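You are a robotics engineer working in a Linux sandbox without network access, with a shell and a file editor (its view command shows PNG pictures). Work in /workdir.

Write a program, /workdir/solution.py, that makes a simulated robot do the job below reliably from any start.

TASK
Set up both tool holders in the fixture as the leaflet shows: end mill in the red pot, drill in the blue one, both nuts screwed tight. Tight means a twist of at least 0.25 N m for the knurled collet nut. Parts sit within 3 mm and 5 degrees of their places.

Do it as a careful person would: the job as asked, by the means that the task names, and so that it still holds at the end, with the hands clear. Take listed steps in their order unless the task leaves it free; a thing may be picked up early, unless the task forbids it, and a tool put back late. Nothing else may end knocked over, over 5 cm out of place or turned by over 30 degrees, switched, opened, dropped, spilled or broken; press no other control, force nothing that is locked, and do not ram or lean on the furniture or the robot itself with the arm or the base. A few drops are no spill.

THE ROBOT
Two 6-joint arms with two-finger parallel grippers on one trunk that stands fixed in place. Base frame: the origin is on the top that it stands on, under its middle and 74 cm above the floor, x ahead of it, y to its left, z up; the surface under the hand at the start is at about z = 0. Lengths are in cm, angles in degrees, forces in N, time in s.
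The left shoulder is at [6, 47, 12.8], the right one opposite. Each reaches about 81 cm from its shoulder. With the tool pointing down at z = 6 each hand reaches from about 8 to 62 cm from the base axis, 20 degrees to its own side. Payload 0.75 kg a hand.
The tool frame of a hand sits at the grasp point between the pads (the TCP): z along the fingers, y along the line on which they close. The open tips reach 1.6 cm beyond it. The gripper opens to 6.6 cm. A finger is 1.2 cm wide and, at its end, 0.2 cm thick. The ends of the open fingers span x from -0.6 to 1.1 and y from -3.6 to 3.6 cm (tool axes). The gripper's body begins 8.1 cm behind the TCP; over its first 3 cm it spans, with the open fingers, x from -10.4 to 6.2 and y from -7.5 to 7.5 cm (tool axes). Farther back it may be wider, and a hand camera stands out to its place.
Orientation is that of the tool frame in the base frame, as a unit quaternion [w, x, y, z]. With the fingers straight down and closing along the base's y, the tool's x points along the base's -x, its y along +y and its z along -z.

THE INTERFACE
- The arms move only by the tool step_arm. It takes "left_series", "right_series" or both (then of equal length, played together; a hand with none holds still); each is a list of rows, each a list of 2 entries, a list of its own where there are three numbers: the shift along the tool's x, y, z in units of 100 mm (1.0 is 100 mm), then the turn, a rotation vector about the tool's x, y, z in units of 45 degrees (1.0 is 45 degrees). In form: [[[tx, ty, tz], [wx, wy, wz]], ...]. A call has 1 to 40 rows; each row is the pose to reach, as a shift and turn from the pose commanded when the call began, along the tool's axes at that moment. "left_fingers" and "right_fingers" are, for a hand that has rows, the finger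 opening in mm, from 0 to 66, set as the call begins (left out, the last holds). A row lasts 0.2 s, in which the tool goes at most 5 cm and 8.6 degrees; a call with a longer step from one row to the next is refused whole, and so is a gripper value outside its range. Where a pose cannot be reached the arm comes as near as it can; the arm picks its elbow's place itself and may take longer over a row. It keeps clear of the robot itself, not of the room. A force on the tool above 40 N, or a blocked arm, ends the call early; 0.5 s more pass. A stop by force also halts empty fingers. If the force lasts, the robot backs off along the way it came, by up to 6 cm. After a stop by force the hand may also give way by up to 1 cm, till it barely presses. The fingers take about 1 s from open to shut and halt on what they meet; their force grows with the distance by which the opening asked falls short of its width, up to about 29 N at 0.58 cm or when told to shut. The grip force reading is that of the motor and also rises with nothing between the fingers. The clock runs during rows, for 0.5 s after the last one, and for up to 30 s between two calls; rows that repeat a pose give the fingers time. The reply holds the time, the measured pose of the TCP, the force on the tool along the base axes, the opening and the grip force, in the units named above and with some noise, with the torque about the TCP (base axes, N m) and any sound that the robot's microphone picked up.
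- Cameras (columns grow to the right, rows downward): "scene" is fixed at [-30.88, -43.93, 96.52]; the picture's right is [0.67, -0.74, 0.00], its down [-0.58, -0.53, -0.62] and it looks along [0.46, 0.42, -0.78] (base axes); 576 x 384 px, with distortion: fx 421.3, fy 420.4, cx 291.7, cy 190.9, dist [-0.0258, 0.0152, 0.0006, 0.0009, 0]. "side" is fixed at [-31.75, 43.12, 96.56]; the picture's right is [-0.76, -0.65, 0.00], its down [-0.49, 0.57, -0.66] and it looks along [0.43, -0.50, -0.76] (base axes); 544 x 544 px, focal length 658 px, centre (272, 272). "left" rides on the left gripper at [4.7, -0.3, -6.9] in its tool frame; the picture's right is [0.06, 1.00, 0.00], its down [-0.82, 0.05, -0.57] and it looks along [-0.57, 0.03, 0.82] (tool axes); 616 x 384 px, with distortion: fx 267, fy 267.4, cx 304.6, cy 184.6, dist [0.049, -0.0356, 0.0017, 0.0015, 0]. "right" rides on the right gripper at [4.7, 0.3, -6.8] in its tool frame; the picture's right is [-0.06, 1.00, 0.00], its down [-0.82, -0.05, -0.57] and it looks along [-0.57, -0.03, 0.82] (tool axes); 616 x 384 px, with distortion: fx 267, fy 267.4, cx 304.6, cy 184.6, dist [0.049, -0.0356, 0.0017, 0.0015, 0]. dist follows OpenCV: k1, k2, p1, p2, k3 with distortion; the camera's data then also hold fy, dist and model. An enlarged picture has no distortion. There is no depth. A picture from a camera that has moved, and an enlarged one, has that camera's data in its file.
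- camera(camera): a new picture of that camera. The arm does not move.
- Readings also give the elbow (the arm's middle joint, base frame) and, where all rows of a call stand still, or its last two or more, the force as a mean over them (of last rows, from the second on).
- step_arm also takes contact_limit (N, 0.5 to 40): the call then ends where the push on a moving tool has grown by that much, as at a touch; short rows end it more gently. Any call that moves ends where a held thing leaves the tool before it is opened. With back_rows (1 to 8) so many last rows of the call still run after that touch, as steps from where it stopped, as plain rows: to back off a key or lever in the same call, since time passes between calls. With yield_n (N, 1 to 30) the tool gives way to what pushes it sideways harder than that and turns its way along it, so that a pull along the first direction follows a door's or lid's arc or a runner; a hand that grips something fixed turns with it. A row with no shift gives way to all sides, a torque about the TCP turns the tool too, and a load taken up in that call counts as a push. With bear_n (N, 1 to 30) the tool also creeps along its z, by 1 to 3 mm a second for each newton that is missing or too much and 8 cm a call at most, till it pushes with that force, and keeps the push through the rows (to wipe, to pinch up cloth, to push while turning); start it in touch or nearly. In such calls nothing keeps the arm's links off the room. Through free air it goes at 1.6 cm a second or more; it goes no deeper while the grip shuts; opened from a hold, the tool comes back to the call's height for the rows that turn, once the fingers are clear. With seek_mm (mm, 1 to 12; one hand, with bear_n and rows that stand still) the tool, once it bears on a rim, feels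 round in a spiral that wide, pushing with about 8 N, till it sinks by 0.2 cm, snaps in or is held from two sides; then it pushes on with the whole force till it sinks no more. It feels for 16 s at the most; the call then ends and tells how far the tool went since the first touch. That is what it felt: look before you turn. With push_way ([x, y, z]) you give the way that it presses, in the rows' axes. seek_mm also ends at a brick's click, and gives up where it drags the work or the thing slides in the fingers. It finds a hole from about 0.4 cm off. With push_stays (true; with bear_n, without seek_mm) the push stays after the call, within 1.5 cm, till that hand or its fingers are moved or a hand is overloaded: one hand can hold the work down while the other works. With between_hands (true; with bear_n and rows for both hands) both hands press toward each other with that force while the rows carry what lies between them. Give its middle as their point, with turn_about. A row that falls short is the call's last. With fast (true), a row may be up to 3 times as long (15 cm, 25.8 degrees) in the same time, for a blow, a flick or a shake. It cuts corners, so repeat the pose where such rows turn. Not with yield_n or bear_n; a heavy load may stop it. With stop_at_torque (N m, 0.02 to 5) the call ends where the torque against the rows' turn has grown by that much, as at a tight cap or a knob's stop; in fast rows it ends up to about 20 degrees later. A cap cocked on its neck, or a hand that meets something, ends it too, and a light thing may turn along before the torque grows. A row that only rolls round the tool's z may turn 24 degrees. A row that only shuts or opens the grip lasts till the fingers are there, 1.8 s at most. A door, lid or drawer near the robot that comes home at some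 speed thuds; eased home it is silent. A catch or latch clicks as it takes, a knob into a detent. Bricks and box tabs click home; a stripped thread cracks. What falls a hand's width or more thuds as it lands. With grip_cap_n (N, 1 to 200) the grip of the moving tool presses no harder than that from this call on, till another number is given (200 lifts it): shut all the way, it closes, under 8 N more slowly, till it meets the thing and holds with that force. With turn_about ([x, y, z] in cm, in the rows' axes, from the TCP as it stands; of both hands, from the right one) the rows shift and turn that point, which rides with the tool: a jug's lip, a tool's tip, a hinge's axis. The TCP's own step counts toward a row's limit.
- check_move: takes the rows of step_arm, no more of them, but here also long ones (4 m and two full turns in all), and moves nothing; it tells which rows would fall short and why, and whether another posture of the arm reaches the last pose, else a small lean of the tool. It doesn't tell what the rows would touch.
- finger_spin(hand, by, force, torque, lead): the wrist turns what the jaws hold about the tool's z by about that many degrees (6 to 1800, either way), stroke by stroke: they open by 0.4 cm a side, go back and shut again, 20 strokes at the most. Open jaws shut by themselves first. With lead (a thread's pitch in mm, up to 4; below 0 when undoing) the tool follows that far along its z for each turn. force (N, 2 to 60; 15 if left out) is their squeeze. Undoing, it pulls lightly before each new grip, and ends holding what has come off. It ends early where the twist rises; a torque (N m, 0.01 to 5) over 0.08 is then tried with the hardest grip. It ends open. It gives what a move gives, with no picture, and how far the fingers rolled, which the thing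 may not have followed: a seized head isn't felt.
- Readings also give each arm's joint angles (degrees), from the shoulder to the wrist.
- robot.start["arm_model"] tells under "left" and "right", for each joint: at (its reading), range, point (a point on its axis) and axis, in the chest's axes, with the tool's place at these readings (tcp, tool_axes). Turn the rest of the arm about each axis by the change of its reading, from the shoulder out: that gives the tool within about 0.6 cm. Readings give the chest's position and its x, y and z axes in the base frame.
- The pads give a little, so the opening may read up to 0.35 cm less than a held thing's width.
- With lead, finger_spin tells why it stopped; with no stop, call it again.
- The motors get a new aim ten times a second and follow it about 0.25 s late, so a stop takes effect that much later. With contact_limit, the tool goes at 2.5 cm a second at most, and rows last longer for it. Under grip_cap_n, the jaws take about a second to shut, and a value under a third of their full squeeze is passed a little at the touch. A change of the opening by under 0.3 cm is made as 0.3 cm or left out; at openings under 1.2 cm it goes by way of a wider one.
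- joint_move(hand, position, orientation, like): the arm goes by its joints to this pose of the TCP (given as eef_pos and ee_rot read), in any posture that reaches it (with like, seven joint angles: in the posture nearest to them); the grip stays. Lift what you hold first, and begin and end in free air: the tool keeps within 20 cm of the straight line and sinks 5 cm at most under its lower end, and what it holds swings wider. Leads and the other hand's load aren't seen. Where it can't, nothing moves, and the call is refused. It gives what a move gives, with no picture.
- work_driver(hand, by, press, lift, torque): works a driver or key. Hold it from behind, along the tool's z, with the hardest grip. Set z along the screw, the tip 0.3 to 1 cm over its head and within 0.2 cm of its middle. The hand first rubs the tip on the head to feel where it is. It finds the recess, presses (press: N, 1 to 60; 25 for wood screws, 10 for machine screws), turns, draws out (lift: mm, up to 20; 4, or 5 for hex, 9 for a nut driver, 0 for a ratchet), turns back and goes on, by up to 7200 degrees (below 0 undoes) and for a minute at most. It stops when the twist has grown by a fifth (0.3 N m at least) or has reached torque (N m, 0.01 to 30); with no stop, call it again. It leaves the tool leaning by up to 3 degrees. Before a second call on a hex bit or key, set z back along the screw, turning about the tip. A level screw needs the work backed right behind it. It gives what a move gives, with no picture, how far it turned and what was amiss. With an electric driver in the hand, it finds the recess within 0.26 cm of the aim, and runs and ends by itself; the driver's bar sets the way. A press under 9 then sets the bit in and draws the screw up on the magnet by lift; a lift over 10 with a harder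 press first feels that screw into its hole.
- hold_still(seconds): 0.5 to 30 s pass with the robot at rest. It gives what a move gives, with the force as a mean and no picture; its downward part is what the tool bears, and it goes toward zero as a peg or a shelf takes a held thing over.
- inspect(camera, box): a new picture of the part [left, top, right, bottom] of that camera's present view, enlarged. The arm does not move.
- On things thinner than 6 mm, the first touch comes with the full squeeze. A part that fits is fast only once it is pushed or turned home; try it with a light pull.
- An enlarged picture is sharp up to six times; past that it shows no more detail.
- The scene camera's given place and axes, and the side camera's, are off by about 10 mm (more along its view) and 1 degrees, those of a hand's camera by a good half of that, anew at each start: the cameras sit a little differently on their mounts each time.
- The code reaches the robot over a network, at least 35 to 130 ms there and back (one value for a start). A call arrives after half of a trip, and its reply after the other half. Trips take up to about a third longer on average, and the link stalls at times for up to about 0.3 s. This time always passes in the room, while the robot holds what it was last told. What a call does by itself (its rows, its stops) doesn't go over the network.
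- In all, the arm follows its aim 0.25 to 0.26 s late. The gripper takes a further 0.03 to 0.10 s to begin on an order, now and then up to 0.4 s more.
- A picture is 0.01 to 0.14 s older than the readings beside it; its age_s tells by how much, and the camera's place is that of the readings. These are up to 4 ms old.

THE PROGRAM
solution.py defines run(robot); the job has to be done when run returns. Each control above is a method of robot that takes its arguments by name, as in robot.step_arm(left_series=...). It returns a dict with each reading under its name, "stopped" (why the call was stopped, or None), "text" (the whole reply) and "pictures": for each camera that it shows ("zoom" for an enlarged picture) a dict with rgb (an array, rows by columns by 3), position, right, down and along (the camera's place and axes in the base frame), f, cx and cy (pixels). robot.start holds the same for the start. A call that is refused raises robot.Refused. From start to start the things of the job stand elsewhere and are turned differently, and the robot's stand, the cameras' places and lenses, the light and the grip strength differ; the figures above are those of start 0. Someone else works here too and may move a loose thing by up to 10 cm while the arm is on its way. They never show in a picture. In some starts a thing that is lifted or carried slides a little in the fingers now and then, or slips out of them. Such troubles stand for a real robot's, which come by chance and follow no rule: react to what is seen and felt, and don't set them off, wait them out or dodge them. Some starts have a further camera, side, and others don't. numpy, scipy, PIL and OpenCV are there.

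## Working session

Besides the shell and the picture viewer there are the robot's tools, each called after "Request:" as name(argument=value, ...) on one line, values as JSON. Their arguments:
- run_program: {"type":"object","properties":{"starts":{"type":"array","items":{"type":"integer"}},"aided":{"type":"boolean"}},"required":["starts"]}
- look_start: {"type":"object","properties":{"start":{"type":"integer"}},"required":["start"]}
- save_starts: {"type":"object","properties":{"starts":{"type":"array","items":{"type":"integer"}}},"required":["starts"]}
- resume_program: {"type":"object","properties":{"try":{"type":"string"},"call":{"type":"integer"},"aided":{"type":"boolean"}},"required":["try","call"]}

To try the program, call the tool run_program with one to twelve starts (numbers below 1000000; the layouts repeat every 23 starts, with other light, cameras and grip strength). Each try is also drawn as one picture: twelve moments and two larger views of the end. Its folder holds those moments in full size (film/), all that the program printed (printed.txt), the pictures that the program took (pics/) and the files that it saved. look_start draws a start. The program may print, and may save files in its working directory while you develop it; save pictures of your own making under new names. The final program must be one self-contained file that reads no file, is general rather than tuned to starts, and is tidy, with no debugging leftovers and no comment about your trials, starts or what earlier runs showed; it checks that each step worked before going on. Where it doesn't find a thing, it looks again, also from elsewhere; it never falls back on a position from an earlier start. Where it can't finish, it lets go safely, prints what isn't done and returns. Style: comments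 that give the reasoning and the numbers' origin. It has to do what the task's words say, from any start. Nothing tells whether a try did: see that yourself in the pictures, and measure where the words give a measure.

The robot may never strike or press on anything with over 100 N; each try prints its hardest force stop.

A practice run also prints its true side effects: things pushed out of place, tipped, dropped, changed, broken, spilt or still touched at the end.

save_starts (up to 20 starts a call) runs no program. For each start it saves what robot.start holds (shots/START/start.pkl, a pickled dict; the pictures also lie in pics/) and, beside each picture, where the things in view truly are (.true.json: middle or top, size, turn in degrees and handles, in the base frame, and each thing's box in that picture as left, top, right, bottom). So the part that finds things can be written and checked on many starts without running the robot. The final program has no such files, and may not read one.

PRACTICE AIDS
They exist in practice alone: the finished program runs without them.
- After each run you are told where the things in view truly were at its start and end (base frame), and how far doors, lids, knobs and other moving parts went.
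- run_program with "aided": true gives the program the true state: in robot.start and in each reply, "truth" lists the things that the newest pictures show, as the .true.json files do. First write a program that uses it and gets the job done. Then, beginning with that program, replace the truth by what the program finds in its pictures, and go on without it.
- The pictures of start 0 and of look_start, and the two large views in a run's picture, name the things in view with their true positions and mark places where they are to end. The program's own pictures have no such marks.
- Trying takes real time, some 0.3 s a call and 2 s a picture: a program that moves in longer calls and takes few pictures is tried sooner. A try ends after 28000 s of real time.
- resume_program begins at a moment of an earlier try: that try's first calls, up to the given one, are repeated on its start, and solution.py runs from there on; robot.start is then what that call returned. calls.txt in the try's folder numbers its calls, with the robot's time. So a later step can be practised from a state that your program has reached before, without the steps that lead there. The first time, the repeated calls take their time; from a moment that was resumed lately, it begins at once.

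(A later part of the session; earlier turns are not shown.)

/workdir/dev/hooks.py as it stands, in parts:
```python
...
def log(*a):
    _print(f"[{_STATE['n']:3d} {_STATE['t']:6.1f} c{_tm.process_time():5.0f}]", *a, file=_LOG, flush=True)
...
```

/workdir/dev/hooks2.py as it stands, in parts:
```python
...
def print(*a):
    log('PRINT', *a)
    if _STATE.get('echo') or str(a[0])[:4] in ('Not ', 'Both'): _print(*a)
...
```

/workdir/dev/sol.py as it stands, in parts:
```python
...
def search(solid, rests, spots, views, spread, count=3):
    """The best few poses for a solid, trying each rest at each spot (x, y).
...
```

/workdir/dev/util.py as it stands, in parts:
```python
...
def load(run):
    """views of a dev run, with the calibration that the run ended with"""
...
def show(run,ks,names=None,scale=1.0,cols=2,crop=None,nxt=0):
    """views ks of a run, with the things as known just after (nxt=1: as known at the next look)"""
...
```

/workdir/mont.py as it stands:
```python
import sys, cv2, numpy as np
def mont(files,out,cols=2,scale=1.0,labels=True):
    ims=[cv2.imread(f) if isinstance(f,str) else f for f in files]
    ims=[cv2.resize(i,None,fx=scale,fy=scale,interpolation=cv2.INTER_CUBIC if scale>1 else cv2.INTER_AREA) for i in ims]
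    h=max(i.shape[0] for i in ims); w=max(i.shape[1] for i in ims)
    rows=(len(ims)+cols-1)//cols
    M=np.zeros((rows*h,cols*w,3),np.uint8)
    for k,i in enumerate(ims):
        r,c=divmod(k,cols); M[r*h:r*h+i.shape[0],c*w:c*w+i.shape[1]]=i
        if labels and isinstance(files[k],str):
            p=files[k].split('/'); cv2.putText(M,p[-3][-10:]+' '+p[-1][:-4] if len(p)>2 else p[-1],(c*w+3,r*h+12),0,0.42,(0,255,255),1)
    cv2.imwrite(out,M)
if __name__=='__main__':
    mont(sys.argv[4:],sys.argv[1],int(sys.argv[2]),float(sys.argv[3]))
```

```bash
cd /workdir/dev && python3 - <<'E'
from util import *
a=show('034_start64',[49,50,52,54],['cutter'],2.0,2,(160,60,460,384))
cv2.imwrite('../v/a.png',a)
E
```

```text
(no output)
```

View /workdir/v/a.png

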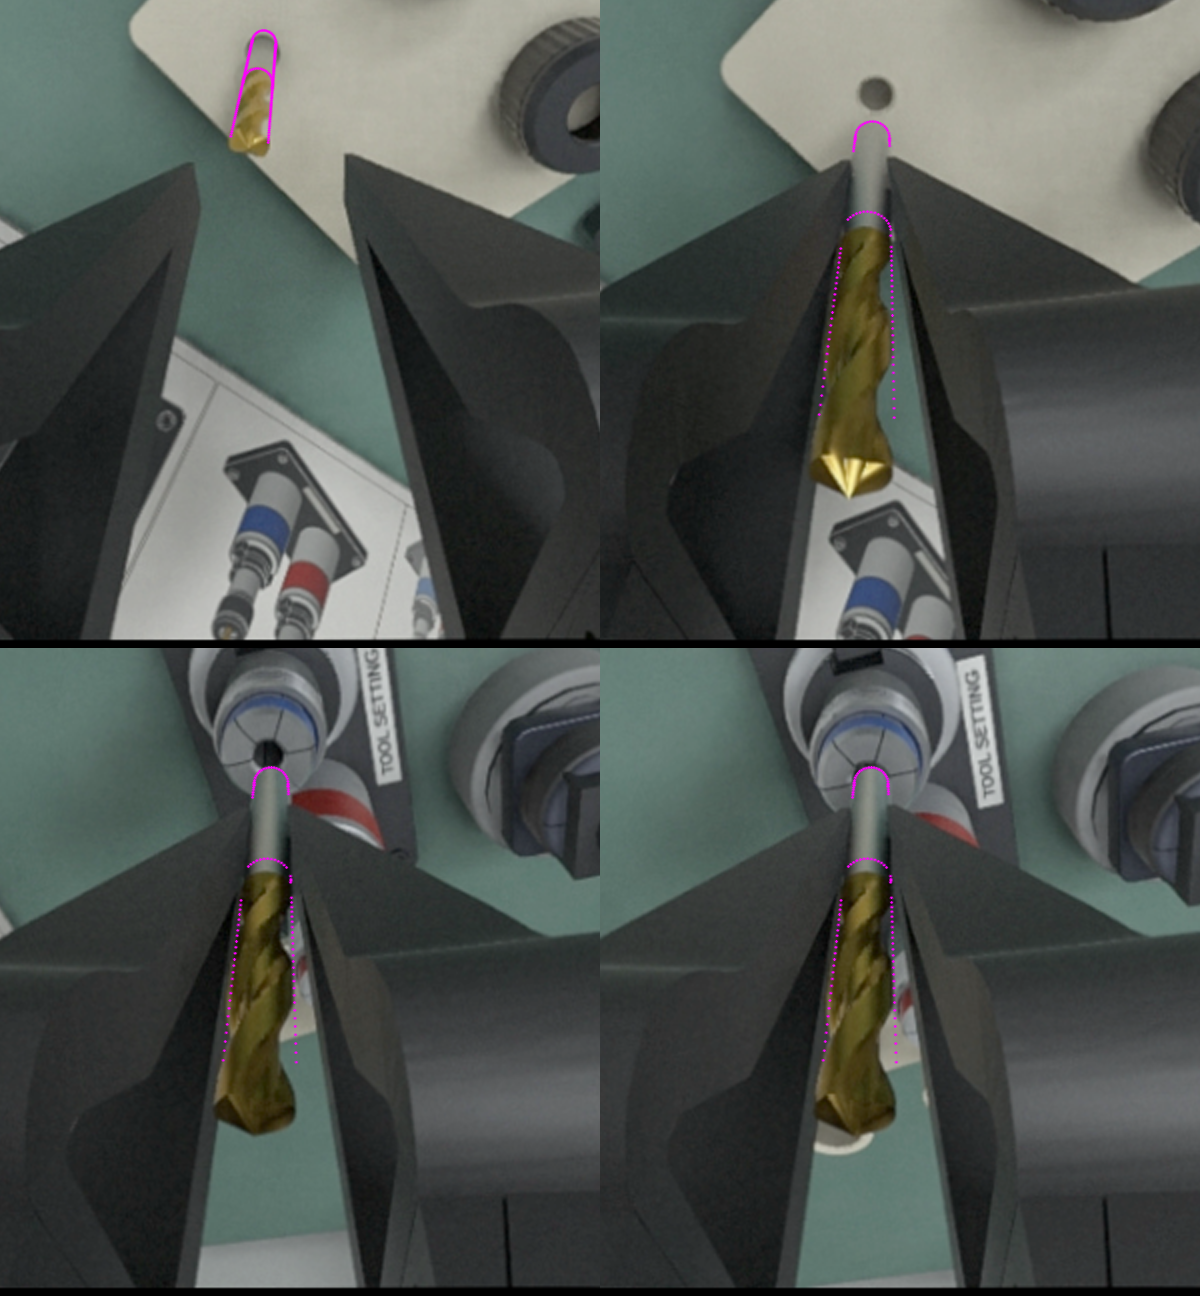

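```bash
cd /workdir; python3 - <<'E'
import re,glob,numpy as np
def vec(s): return np.array(s.split(),float)
for f in sorted(glob.glob('/workdir/runs/02[89]*/log.txt')+glob.glob('/workdir/runs/03[0134]*/log.txt')):
    cur=None;out=[];last=None
    for l in open(f):
        m=re.search(r"CHECKPOINT (\w+)",l)
        if m: cur=m.group(1)
        if not cur or 'cutter' not in cur: continue
        m=re.search(r"measure foot \[([^\]]*)\] slant (\S+) .* TRUE d \[([^\]]*)\]",l)
        if m: last=(vec(m.group(1)),float(m.group(2)),vec(m.group(3)))
        m=re.search(r"\] lower (\S+) short (\S+) .* F \[([^\]]*)\]",l)
        if m and last and 1.4<float(m.group(1))<2.3 and float(m.group(1))>1.55: out.append('%s dz %.2f sl %.0f short %s Fz %s'%(cur[0],last[2][2],last[1],m.group(2),m.group(3).split(',')[2]))
        if 'PRINT the' in l and ('go in' in l or 'straight' in l): out.append('MISS')
    print(f.split('/')[3],' | '.join(out))
E
```

```text
028_start1 b dz 0.04 sl -1 short -0.45 Fz  5.5 | b dz -0.02 sl -1 short 0.14 Fz  4.6 | r dz -0.04 sl 1 short 0.02 Fz  4.5
028_start11 r dz -0.16 sl 1 short 0.01 Fz  5.2 | b dz 0.08 sl -0 short 0.07 Fz  4.6
028_start3 r dz -0.11 sl 1 short 0.70 Fz  5.7 | r dz -0.11 sl 1 short -0.16 Fz  4.9
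028_start4 r dz -0.07 sl 1 short 0.02 Fz  4.1 | b dz 0.10 sl -1 short -0.06 Fz  5.2
028_start5 b dz 0.11 sl -0 short -0.48 Fz  4.5 | r dz 0.11 sl 1 short 0.12 Fz  4.4
028_start8 r dz -0.21 sl 0 short -0.10 Fz  3.4 | b dz -0.00 sl -0 short 0.07 Fz  5.6
029_start12 
029_start13 b dz 0.13 sl -11 short 0.28 Fz  4.2 | b dz 0.15 sl -11 short 0.08 Fz  4.2
029_start14 r dz -0.12 sl 0 short 0.09 Fz  4.6 | r dz -0.14 sl 0 short 0.12 Fz  3.8
029_start15 r dz -0.06 sl 70 short 1.25 Fz  16.3 | MISS | r dz -0.13 sl 69 short 1.17 Fz  15.6 | MISS | MISS | r dz -0.11 sl 69 short 1.25 Fz  17.2 | MISS
029_start16 MISS | r dz -0.10 sl 0 short 0.39 Fz  3.7 | r dz -0.11 sl 0 short 0.00 Fz  3.3
029_start17 b dz 0.13 sl -1 short 0.09 Fz  3.6 | b dz 0.09 sl -1 short 0.01 Fz  5.1 | r dz -3.41 sl -5 short 0.24 Fz  7.0
030_start18 b dz -0.60 sl -3 short 0.18 Fz  3.8 | r dz -0.08 sl 0 short 0.11 Fz  2.9
030_start19 r dz -0.08 sl 1 short 0.02 Fz  3.9 | b dz 0.00 sl -1 short 0.28 Fz  4.3
030_start35 b dz 0.05 sl -1 short 0.11 Fz  3.9
030_start37 MISS | MISS | MISS | MISS | MISS | MISS | MISS | MISS | MISS
030_start38 r dz -0.17 sl 0 short 0.56 Fz  4.3
030_start39 MISS | MISS | b dz 0.01 sl -100 short 1.19 Fz  16.7 | MISS | r dz -0.03 sl 1 short -0.07 Fz  4.4
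031_start23 b dz 0.03 sl -0 short 0.11 Fz  4.1 | r dz -0.20 sl 1 short 0.02 Fz  2.8
031_start25 b dz -0.03 sl -0 short -0.02 Fz  2.8 | b dz -0.06 sl -0 short -0.34 Fz  4.8 | r dz -0.36 sl 0 short 0.37 Fz  4.7
031_start29 b dz 0.03 sl -0 short -0.34 Fz  4.3 | r dz -0.06 sl 1 short 0.10 Fz  3.4
031_start30 b dz 0.37 sl 0 short 0.11 Fz  4.7 | r dz -0.10 sl 1 short 0.49 Fz  3.7
031_start32 b dz 0.09 sl -1 short 0.05 Fz  4.6 | b dz 0.14 sl -1 short -0.26 Fz  5.0 | r dz 0.03 sl 1 short -0.10 Fz  4.6
031_start33 r dz -0.12 sl 1 short -0.11 Fz  4.8 | b dz 0.05 sl -0 short 0.38 Fz  5.4
033_start25 b dz 0.06 sl -0 short -0.36 Fz  3.0 | r dz -0.32 sl 0 short -0.01 Fz  2.9
033_start32 b dz 0.08 sl -1 short -0.09 Fz  4.8 | b dz 0.08 sl -1 short 0.10 Fz  4.2 | r dz 0.11 sl 1 short 0.04 Fz  3.9
033_start35 b dz 0.10 sl -1 short 0.11 Fz  3.9 | r dz -0.09 sl 0 short 0.08 Fz  3.6
033_start36 b dz 0.02 sl -1 short -0.29 Fz  4.3 | r dz -0.14 sl 0 short 0.62 Fz  3.3
033_start39 b dz 0.06 sl -0 short -0.05 Fz  4.5 | r dz -0.05 sl 1 short 0.01 Fz  3.2
033_start40 b dz 0.02 sl -1 short -0.05 Fz  4.3 | r dz -0.08 sl 1 short 0.03 Fz  3.1
034_start47 b dz 0.03 sl -1 short 0.18 Fz  5.3 | r dz -0.05 sl 1 short -0.02 Fz  4.1
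034_start49 b dz 0.08 sl -1 short -0.11 Fz  5.4 | r dz -0.12 sl 0 short 0.19 Fz  4.1
034_start60 r dz -0.07 sl 0 short 0.16 Fz  4.7
034_start61 b dz 0.09 sl -1 short 0.00 Fz  4.5 | r dz -0.36 sl 0 short 1.06 Fz  4.7 | MISS | r dz -0.37 sl 0 short 0.28 Fz  3.2
034_start64 b dz 0.84 sl -2 short 0.40 Fz  15.5 | MISS | r dz -0.14 sl 1 short 0.06 Fz  3.3
034_start65 r dz -0.41 sl 0 short 0.72 Fz  4.1 | r dz -0.41 sl 0 short -0.07 Fz  2.3
```

```bash
cd /workdir; python3 - <<'E'
import re,glob,numpy as np,collections
D=collections.defaultdict(list)
for f in sorted(glob.glob('/workdir/runs/02[89]*/log.txt')+glob.glob('/workdir/runs/03[0134]*/log.txt')):
    cur=None;L=open(f).readlines()
    for i,l in enumerate(L):
        m=re.search(r"CHECKPOINT \w+_(\w+)",l)
        if m: cur=m.group(1)
        m=re.search(r"\] lower (\S+) short (\S+) tcp \[([^\]]*)\] F \[([^\]]*)\]",l)
        if m:
            nxt=''.join(L[i+1:i+6])
            D[cur].append((float(m.group(1)),float(m.group(2)),float(m.group(4).split(',')[2]),f.split('/')[3],l[1:4],float(m.group(3).split()[2]),'go in' in L[i+1],'straight' in nxt))
for k,v in D.items():
    F=np.array([x[2] for x in v]); print(k,len(v),'Fz pct',np.percentile(F,[0,5,50,90,95,100]).round(1))
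    for x in sorted(v,key=lambda x:-x[2]):
        if x[2]>(3 if k=='holder' else 6.5) and k!='holder' or x[1]>0.75 or x[6] or x[7]: print('   ',x)
E
```

```text
holder 259 Fz pct [-10.3  -5.3  -1.    6.2  11.7  18.2]
    (4.7, 1.54, 18.2, '031_start30', ' 98', 15.89, True, False)
    (1.17, 1.07, 16.9, '028_start8', ' 58', 14.97, False, False)
collet 193 Fz pct [ 0.3  2.3  3.8  9.1 12.9 32.5]
    (1.13, 0.78, 32.5, '031_start25', '128', 17.36, False, True)
    (1.11, 1.03, 27.4, '031_start25', '157', 17.37, False, False)
    (2.36, 0.43, 16.8, '031_start25', '127', 17.71, False, True)
    (0.83, 0.37, 16.5, '028_start1', '158', 16.62, False, False)
    (0.28, 0.28, 16.5, '034_start64', '158', 16.63, False, False)
    (0.74, -0.06, 16.4, '033_start36', '180', 16.62, False, False)
    (0.83, 0.38, 16.2, '031_start25', '123', 19.65, False, False)
    (0.77, 0.04, 14.2, '033_start32', '203', 16.49, False, False)
    (0.84, 0.0, 13.5, '029_start15', '128', 16.49, False, False)
    (0.85, 0.14, 13.3, '031_start32', '189', 16.46, False, False)
    (0.81, 0.16, 12.6, '033_start35', '150', 16.53, False, False)
    (0.78, 0.1, 12.3, '028_start3', '156', 16.47, False, False)
    (0.89, -0.02, 12.2, '031_start30', '198', 16.47, False, False)
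    (0.82, 0.1, 12.2, '033_start36', '159', 16.72, False, False)
    (0.84, -0.05, 10.6, '028_start11', '161', 16.51, False, False)
    (0.74, 0.14, 10.5, '034_start49', '144', 16.51, False, False)
    (0.58, 0.15, 10.4, '029_start16', '294', 16.51, False, False)
    (0.55, -0.09, 10.2, '028_start3', '133', 16.57, False, False)
    (2.25, -0.43, 10.1, '034_start64', '157', 16.62, False, False)
    (0.53, 0.05, 9.2, '029_start12', '184', 16.63, False, False)
    (1.0, -0.04, 8.5, '028_start5', '146', 16.57, False, False)
    (0.65, 0.11, 8.1, '028_start1', '179', 16.47, False, False)
    (1.82, 0.41, 8.1, '031_start25', '156', 17.45, False, False)
    (0.86, -0.06, 7.3, '034_start49', '164', 16.46, False, False)
    (0.79, 0.03, 7.2, '033_start32', '181', 16.64, False, False)
    (0.7, 0.09, 7.1, '028_start8', '161', 16.53, False, False)
    (0.74, 0.04, 7.1, '030_start38', '175', 16.52, False, False)
    (0.27, -0.02, 7.0, '030_start18', '196', 16.66, False, False)
    (0.75, 0.21, 6.6, '029_start17', '285', 15.96, False, False)
cutter 228 Fz pct [-0.2  2.3  4.2  6.4 15.7 21.8]
    (1.08, 1.1, 21.8, '030_start37', '368', 20.6, True, False)
    (1.12, 1.08, 20.6, '030_start37', '300', 20.55, True, False)
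    (1.29, 0.53, 19.5, '034_start64', '182', 18.76, False, True)
    (1.2, 1.17, 17.7, '030_start39', '281', 18.67, True, False)
    (1.52, 1.19, 17.6, '030_start39', '290', 18.65, True, False)
    (1.86, 1.25, 17.2, '029_start15', '202', 20.16, True, False)
    (1.28, 1.08, 17.2, '030_start37', '350', 20.52, True, False)
    (1.38, 1.08, 16.8, '030_start37', '282', 20.52, True, False)
    (1.42, 1.23, 16.7, '029_start15', '194', 20.15, True, False)
    (1.61, 1.19, 16.7, '030_start39', '301', 18.65, True, False)
    (1.71, 1.25, 16.3, '029_start15', '175', 20.2, True, False)
    (1.47, 1.08, 15.8, '030_start37', '329', 20.53, True, False)
    (1.88, 1.17, 15.6, '029_start15', '183', 20.11, True, False)
    (1.11, 1.07, 15.5, '030_start37', '341', 20.52, True, False)
    (1.66, 0.4, 15.5, '034_start64', '181', 19.52, False, True)
    (1.13, 1.07, 15.2, '030_start37', '380', 20.52, True, False)
    (1.51, 1.09, 14.1, '030_start37', '319', 20.53, True, False)
    (1.32, 1.09, 13.7, '030_start37', '310', 20.54, True, False)
    (1.01, 1.0, 10.8, '029_start17', '339', 20.96, False, False)
    (1.44, 0.63, 8.8, '029_start15', '211', 19.53, False, False)
    (2.73, 1.42, 8.0, '029_start16', '322', 20.47, True, False)
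    (1.24, 0.16, 7.1, '030_start39', '311', 16.7, False, False)
    (1.86, 0.24, 7.0, '029_start17', '334', 22.89, False, False)
    (1.81, 1.06, 4.7, '034_start61', '233', 19.99, True, False)
nut 123 Fz pct [-6.   1.6  3.5  7.5  9.6 15.8]
    (1.12, -0.04, 15.8, '031_start30', '337', 16.78, False, False)
    (0.8, -0.02, 14.1, '031_start30', '264', 16.73, False, False)
    (1.27, -0.05, 13.9, '028_start3', '319', 16.46, False, False)
    (0.47, 0.27, 11.3, '031_start25', '270', 16.99, False, False)
    (0.85, -0.03, 10.2, '034_start49', '227', 16.56, False, False)
    (0.23, 0.09, 9.6, '030_start35', '220', 17.35, False, False)
    (0.97, 0.05, 9.6, '031_start25', '362', 16.82, False, False)
    (0.9, 0.03, 9.4, '029_start17', '363', 16.51, False, False)
    (1.14, 0.02, 8.8, '033_start25', '344', 16.63, False, False)
    (0.8, 0.24, 8.8, '034_start47', '289', 16.84, False, False)
    (1.15, -0.03, 8.3, '034_start49', '321', 16.52, False, False)
    (0.32, 0.01, 7.7, '028_start1', '253', 16.68, False, False)
    (1.22, 0.3, 7.6, '033_start32', '424', 16.87, False, False)
    (0.43, 0.06, 7.3, '028_start5', '234', 16.61, False, False)
    (0.74, -0.01, 7.0, '033_start32', '270', 16.47, False, False)
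    (0.38, -0.01, 7.0, '033_start36', '260', 16.6, False, False)
    (1.01, -0.04, 6.8, '030_start19', '449', 16.4, False, False)
    (0.36, 0.03, 6.8, '034_start65', '246', 16.53, False, False)
    (0.25, -0.05, 6.6, '033_start39', '258', 16.76, False, False)
```

```bash
cd /workdir; cat src/20_solids.py; cat src/10_geom.py | sed -n 1,80p
```

```text
# ---------------------------------------------------------------------------------------------
# Solids. One description serves to predict pictures, to fit edges and to keep clear.
# ---------------------------------------------------------------------------------------------

# How each surface looks next to the table top, which cancels a camera's gain and colour cast:
# mean and spread of log(red/green), log(blue/green) and log brightness, less the table's.
PAINTS = {
    'table': ((0.00, 0.00, -0.05), (0.04, 0.03, 0.28)),
    'steel': ((0.24, 0.09, 0.30), (0.05, 0.04, 0.45)),
    'mirror': ((0.22, 0.05, -0.05), (0.10, 0.07, 0.35)),  # upright steel, showing what is below
    'black': ((0.24, 0.11, -0.75), (0.06, 0.05, 0.38)),
    'cream': ((0.31, -0.05, 0.35), (0.03, 0.03, 0.35)),
    'red': ((1.05, -0.02, -0.55), (0.35, 0.08, 0.38)),
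    'blue': ((-0.20, 0.55, -0.50), (0.26, 0.20, 0.35)),
    'gold': ((0.42, -0.72, -0.45), (0.10, 0.30, 0.55)),
    'violet': ((0.30, 0.20, -0.60), (0.06, 0.07, 0.42)),
    # The last three may show any colour in places: the leaflet has pictures of the parts on it.
    'paper': ((0.27, 0.06, 0.40), (0.03, 0.03, 0.35)),
    'bore': ((0.26, 0.07, -0.50), (0.06, 0.10, 0.60)),
    'other': ((0.22, 0.08, -0.20), (0.15, 0.15, 0.80)),
}
PAINT = {name: i for i, name in enumerate(PAINTS)}


def line_points(a, b, step):
    """Rows of point and direction along a straight edge."""
    count = int(np.clip(np.linalg.norm(b - a) / step, 1, 30))
    along = (np.arange(count)[:, None] + 0.5) / count
    return np.c_[a + along * (b - a), np.tile(unit(b - a), (count, 1))]


class Hull:
    """The convex hull of some corners."""
    cone = (0, 0, 1e3, 0)

    def __init__(self, paint, corners):
        self.paint = paint
        self.corners = np.array(corners, float)
        self.planes = np.unique(ConvexHull(self.corners).equations.round(6), axis=0)

    def creases(self, step):
        on = np.abs(self.corners @ self.planes[:, :3].T + self.planes[:, 3]) < 1e-3
        return [line_points(self.corners[i], self.corners[j], step)
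                for i in range(len(on)) for j in range(i) if (on[i] & on[j]).sum() > 1]

    def limbs(self, eye, step):
        return []


def block(paint, xs, ys, zs):
    return Hull(paint, grid(xs, ys, zs))


class Drum:
    """An upright cone or cylinder from (z, radius) low to high, perhaps cut off by a plane."""

    def __init__(self, paint, low, high, x=0.0, y=0.0, cut=None, rims=(True, True)):
        self.paint, self.ends, self.rims = paint, (low, high), rims
        slope = (high[1] - low[1]) / (high[0] - low[0])
        self.cone = (x, y, low[1] - slope * low[0], slope)
        self.planes = np.array([(0, 0, -1, low[0]), (0, 0, 1, -high[0])] + ([cut] if cut else []))
        self.corners = np.vstack([grid((x - r, x + r), (y - r, y + r), (z,)) for z, r in self.ends])

    def rim(self, end, angles):
        z, r = self.ends[end]
        c, s = np.cos(angles), np.sin(angles)
        return np.c_[self.cone[0] + r * c, self.cone[1] + r * s, 0 * c + z, -s, c, 0 * c]

    def uncut(self, rows):
        return rows[(rows[:, :3] @ self.planes[:, :3].T + self.planes[:, 3] < 1e-6).all(1)]

    def creases(self, step):
        counts = [max(int(2 * np.pi * r / step), 8) for z, r in self.ends]
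        rows = [self.uncut(self.rim(end, np.arange(n) * 2 * np.pi / n))
                for end, n in enumerate(counts) if self.rims[end]]
        if len(self.planes) > 2 and rows:
            cut = self.planes[2]
            angles = heading(cut) + np.arccos(-cut[3] / self.ends[0][1]) * np.array([1, -1])
            (a, b), (c, d) = self.rim(0, angles)[:, :3], self.rim(1, angles)[:, :3]
            rows += [line_points(*ends, step / 2) for ends in ((a, b), (c, d), (a, c), (b, d))]
        return rows

    def limbs(self, eye, step):
        """The two lines where rays from the eye graze the mantle."""
        x, y, radius, slope = self.cone
        off = eye - (x, y, 0)
        cosine = (radius + slope * eye[2]) / (np.hypot(off[0], off[1]) + 1e-9)
        if abs(cosine) >= 1 or self.ends[1][0] - self.ends[0][0] < step / 2:
            return []
        angles = heading(off) + np.arccos(cosine) * np.array([1, -1])
        return [self.uncut(line_points(a[:3], b[:3], step))
                for a, b in zip(self.rim(0, angles), self.rim(1, angles))]


def lathe(paint, profile, **more):
    """Drums along a profile of (z, radius) corners."""
    return [Drum(paint, a, b, rims=(i == 0 or profile[i - 1][0] == a[0], True), **more)
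            for i, (a, b) in enumerate(zip(profile, profile[1:])) if b[0] > a[0]]


def mouth(paint, z, radius, **more):
    """The opening of a bore, which for the eye is a disc on the face."""
    return Drum(paint, (z - 0.004, radius), (z + 0.004, radius), rims=(False, True), **more)


def sphere_points(count):
    i = np.arange(count) + 0.5
    z, angle = 1 - 2 * i / count, i * np.pi * (3 - 5 ** 0.5)
    return np.c_[np.sqrt(1 - z * z) * np.cos(angle), np.sqrt(1 - z * z) * np.sin(angle), z]


def some(points, count):
    return points[RNG.permutation(len(points))[:count]]


BEARINGS = sphere_points(160)  # 16 degrees apart: a solid looks much the same within that.


class Solid:
    """A union of convex pieces; step is the spacing of the points along its edges."""

    def __init__(self, pieces, step=0.5):
        self.pieces, self.step = pieces, step
        sides = max(len(p.planes) for p in pieces)
        planes = np.array([np.resize(p.planes, (sides, 4)) for p in pieces])
        self.normals = planes[..., :3].transpose(1, 2, 0)
        self.offsets = planes[..., 3].T[:, None]
        self.cones = np.array([p.cone for p in pieces], float).T
        self.paints = np.array([PAINT[p.paint] for p in pieces])
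        corners = np.vstack([p.corners for p in pieces])
        self.low, self.high = corners.min(0), corners.max(0)
        self.middle = (self.low + self.high) / 2
        self.radius = np.linalg.norm(self.high - self.middle)

    def gap(self, points):
        """Distance from the surface, below 0 inside; it errs on the small side off corners.
        Beyond 7 cm (an arm's thickness and its margin), the distance from the bounding box will do."""
        gaps = np.linalg.norm(points - np.clip(points, self.low, self.high), axis=-1)
        near = gaps < 7
        P = points[near]
        x, y, radius, slope = self.cones
        mantle = np.hypot(P[:, :1] - x, P[:, 1:2] - y) - radius - slope * P[:, 2:]
        faces = (P @ self.normals + self.offsets).max(0)
        exact = np.maximum(faces, mantle / np.hypot(1, slope)).min(1)
        gaps[near] = np.where(gaps[near] > 0, np.maximum(exact, gaps[near]), exact)
        return gaps

    def cast(self, eye, rays, shrink=0.0):
        """Distance to the first hit along each unit ray (inf for none), and the paint there."""
        depth, paint = np.full(len(rays), np.inf), np.zeros(len(rays), int)
        off = self.middle - eye
        near = off @ off - np.maximum(rays @ off, 0) ** 2 < self.radius ** 2
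        D = rays[near]
        rate = D @ self.normals + 1e-12
        t = -((eye @ self.normals)[:, None] + self.offsets + shrink) / rate
        enter = np.where(rate < 0, t, -np.inf).max(0)
        leave = np.where(rate > 0, t, np.inf).min(0)
        x, y, radius, slope = self.cones
        x, y, radius = eye[0] - x, eye[1] - y, radius + slope * eye[2] - shrink
        widen = slope * D[:, 2:]
        a = D[:, :1] ** 2 + D[:, 1:2] ** 2 - widen ** 2 + 1e-12
        b = x * D[:, :1] + y * D[:, 1:2] - radius * widen
        square = b * b - a * (x * x + y * y - radius ** 2)
        root = np.sqrt(np.maximum(square, 0))
        enter = np.maximum(enter, np.where((a > 0) | (widen > 0), (-b - root) / a, -np.inf))
        leave = np.minimum(leave, np.where((a > 0) | (widen < 0), (-b + root) / a, np.inf))
        enter[(enter >= leave) | (leave < 0)] = np.inf
        depth[near], paint[near] = enter.min(1), self.paints[enter.argmin(1)]
        return depth, paint

    @cached_property
    def creases(self):
        return np.vstack([rows for p in self.pieces for rows in p.creases(self.step)])

    def hides(self, eye, points):
        reach = np.linalg.norm(points - eye, axis=1)
        return self.cast(eye, unit(points - eye), shrink=0.012)[0] < reach

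    def outline(self, eye):
        """Rows of point and direction on the edges that are seen from the eye."""
        limbs = [rows for p in self.pieces for rows in p.limbs(eye, self.step)]
        rows = np.vstack([self.creases] + limbs)
        return rows[~self.hides(eye, rows[:, :3])]

    @cached_property
    def glimpses(self):
        """From each bearing: 64 surface points, their paints, 64 edge rows and the area shown."""
        out = []
        for bearing in BEARINGS:
            eye = self.middle + bearing * max(20, 3 * self.radius)
            side = unit(np.cross(bearing, Z if abs(bearing[2]) < 0.99 else X))
            axes = np.array([side, np.cross(bearing, side)])
            spread = (grid(*zip(self.low, self.high)) - self.middle) @ axes.T
            size = spread.max(0) * 1.1
            rays = unit(self.middle + (grid(*[np.linspace(-1, 1, 24)] * 2) * size) @ axes - eye)
            depth, paint = self.cast(eye, rays)
            hit = np.flatnonzero(depth < np.inf)
            pick = np.resize(RNG.permutation(hit), 64)
            edges = self.outline(eye)
            out.append((eye + rays[pick] * depth[pick, None], paint[pick],
                        edges[np.resize(RNG.permutation(len(edges)), 64)],
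                        size.prod() * len(hit)))
        points, paints, edges, area = map(np.array, zip(*out))
        return points, paints, edges, area / area.mean()

    @cached_property
    def skin(self):
        """Some 250 points all over the surface."""
        return np.vstack([some(self.creases[:, :3], 90), self.glimpses[0][:, 0]])


class Thing:
    """A solid at a pose in the world. berth is the extra room that the arms must leave it."""

    def __init__(self, solid, T=np.eye(4), berth=0.0):
        self.solid, self.T, self.berth = solid, T, berth

    @property
    def middle(self):
        return place(self.T, self.solid.middle)

    def gap(self, points):
        return self.solid.gap(place(inverse(self.T), points))

    def cast(self, eye, rays):
        back = inverse(self.T)
        return self.solid.cast(place(back, eye), rotate(back, rays))

    def hides(self, eye, points):
        back = inverse(self.T)
        return self.solid.hides(place(back, eye), place(back, points))
# ---------------------------------------------------------------------------------------------
# Poses. All of these take stacks of arguments as well as single ones.
# ---------------------------------------------------------------------------------------------

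def unit(v):
    return v / (np.linalg.norm(v, axis=-1, keepdims=True) + 1e-12)


def pose(shift=(0, 0, 0), turn=(0, 0, 0)):
    """The pose with this origin and this rotation vector."""
    shift, turn = np.broadcast_arrays(np.asarray(shift, float), np.asarray(turn, float))
    T = np.zeros(shift.shape[:-1] + (4, 4))
    R = Rotation.from_rotvec(turn.reshape(-1, 3).copy()).as_matrix()
    T[..., :3, :3] = R.reshape(shift.shape + (3,))
    T[..., :3, 3] = shift
    T[..., 3, 3] = 1
    return T


def spin(axis, angle):
    return pose(turn=np.multiply.outer(angle, axis))


def twist(x):
    """The pose for six numbers: a shift and a rotation vector."""
    return pose(x[..., :3], x[..., 3:])


def untwist(T):
    turn = Rotation.from_matrix(T[..., :3, :3].reshape(-1, 3, 3)).as_rotvec()
    return np.concatenate([T[..., :3, 3], turn.reshape(T.shape[:-2] + (3,))], -1)


def inverse(T):
    out = T.copy()
    out[..., :3, :3] = np.swapaxes(T[..., :3, :3], -1, -2)
    out[..., :3, 3:] = -out[..., :3, :3] @ T[..., :3, 3:]
    return out


def rotate(T, vectors):
    return np.asarray(vectors, float) @ np.swapaxes(T[..., :3, :3], -1, -2)


def place(T, points):
    """Points, given in the frame T, in the frame that T is given in."""
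    points = np.asarray(points, float)
    return rotate(T, points) + (T[..., None, :3, 3] if points.ndim > 1 else T[..., :3, 3])


def about(point, turn):
    return pose(point) @ turn @ pose(-point)


def aligning(a, b):
    """The smallest turn that takes direction a to direction b."""
    axis = np.cross(a, b)
    return pose(turn=unit(axis) * np.arctan2(np.linalg.norm(axis), a @ b))


def angle_between(a, b):
    return np.arccos(np.clip((unit(a) * unit(b)).sum(-1), -1, 1))


def heading(v):
    return np.arctan2(v[..., 1], v[..., 0])


def wrap(angle, period=2 * np.pi):
    return (angle + period / 2) % period - period / 2


def grid(*axes):
    return np.stack(np.meshgrid(*axes, indexing='ij'), -1).reshape(-1, len(axes))
```

```bash
cd /workdir/dev && cat > t73.py <<'E'
from util import *
import re
def vec(s): return np.array(s.split(),float)
out=[]
for f in sorted(glob.glob('/workdir/runs/02[89]*/log.txt')+glob.glob('/workdir/runs/03[0134]*/log.txt')):
    run=f.split('/')[3]; b,R=load(run); k=None; grp=0
    for l in open(f):
        m=re.search(r'\] look (\d+)',l)
        if m: k=int(m.group(1))
        if '] confirm' in l: grp+=1
        m=re.search(r"measure foot \[([^\]]*)\] slant (\S+) .*tilt (\S+) alike (\S+) .* TRUE d \[([^\]]*)\] tilt (\S+)",l)
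        if m:
            r=R['views'][k]
            for name,g in r.get('held',{}).items():
                if name[1]=='cutter':
                    r=dict(r); r.pop('pic'); out.append(dict(run=run,k=k,grp=grp,name=name,held=g,d=vec(m.group(5)),slant=float(m.group(2)),tilt=float(m.group(3)),ttilt=float(m.group(6)),alike=m.group(4)))
pickle.dump(out,open('cut.pkl','wb')); print(len(out))
seen=set()
for o in out:
    if abs(o['slant'])>30 and (o['run'],o['grp']) not in seen and o['tilt']<5: seen.add((o['run'],o['grp'])); print(o['run'],o['k'],o['name'],o['slant'],o['held'][:3,3],o['d'],o['tilt'],o['ttilt'])
E
python3 t73.py
```

```text
365
029_start12 75 ('red', 'cutter') -73.7 [-2.85  0.03  2.25] [ 0.38 -0.17 -0.06] 0.1 1.0
029_start15 50 ('red', 'cutter') 70.3 [ 3.51 -0.04  2.74] [ 0.75  0.06 -0.05] 0.6 6.0
030_start37 82 ('red', 'cutter') 62.5 [3.72 0.04 3.31] [0.48 0.02 0.17] 1.5 9.0
030_start39 75 ('blue', 'cutter') -100.2 [-3.05 -0.03  1.03] [ 0.58 -0.1   0.04] 1.3 2.0
```

```bash
cd /workdir/dev && python3 - <<'E'
from util import *
ims=[show(r,[k],['cutter'],2.0,1,(160,40,460,384)) for r,k in (('029_start12',75),('029_start15',50),('030_start37',82),('030_start39',75),('034_start61',66),('034_start65',62))]
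cv2.imwrite('../v/a.png',cv2.resize(np.vstack([np.hstack(ims[:3]),np.hstack(ims[3:])]),None,fx=.8,fy=.8,interpolation=cv2.INTER_AREA))
E
```

```text
(no output)
```

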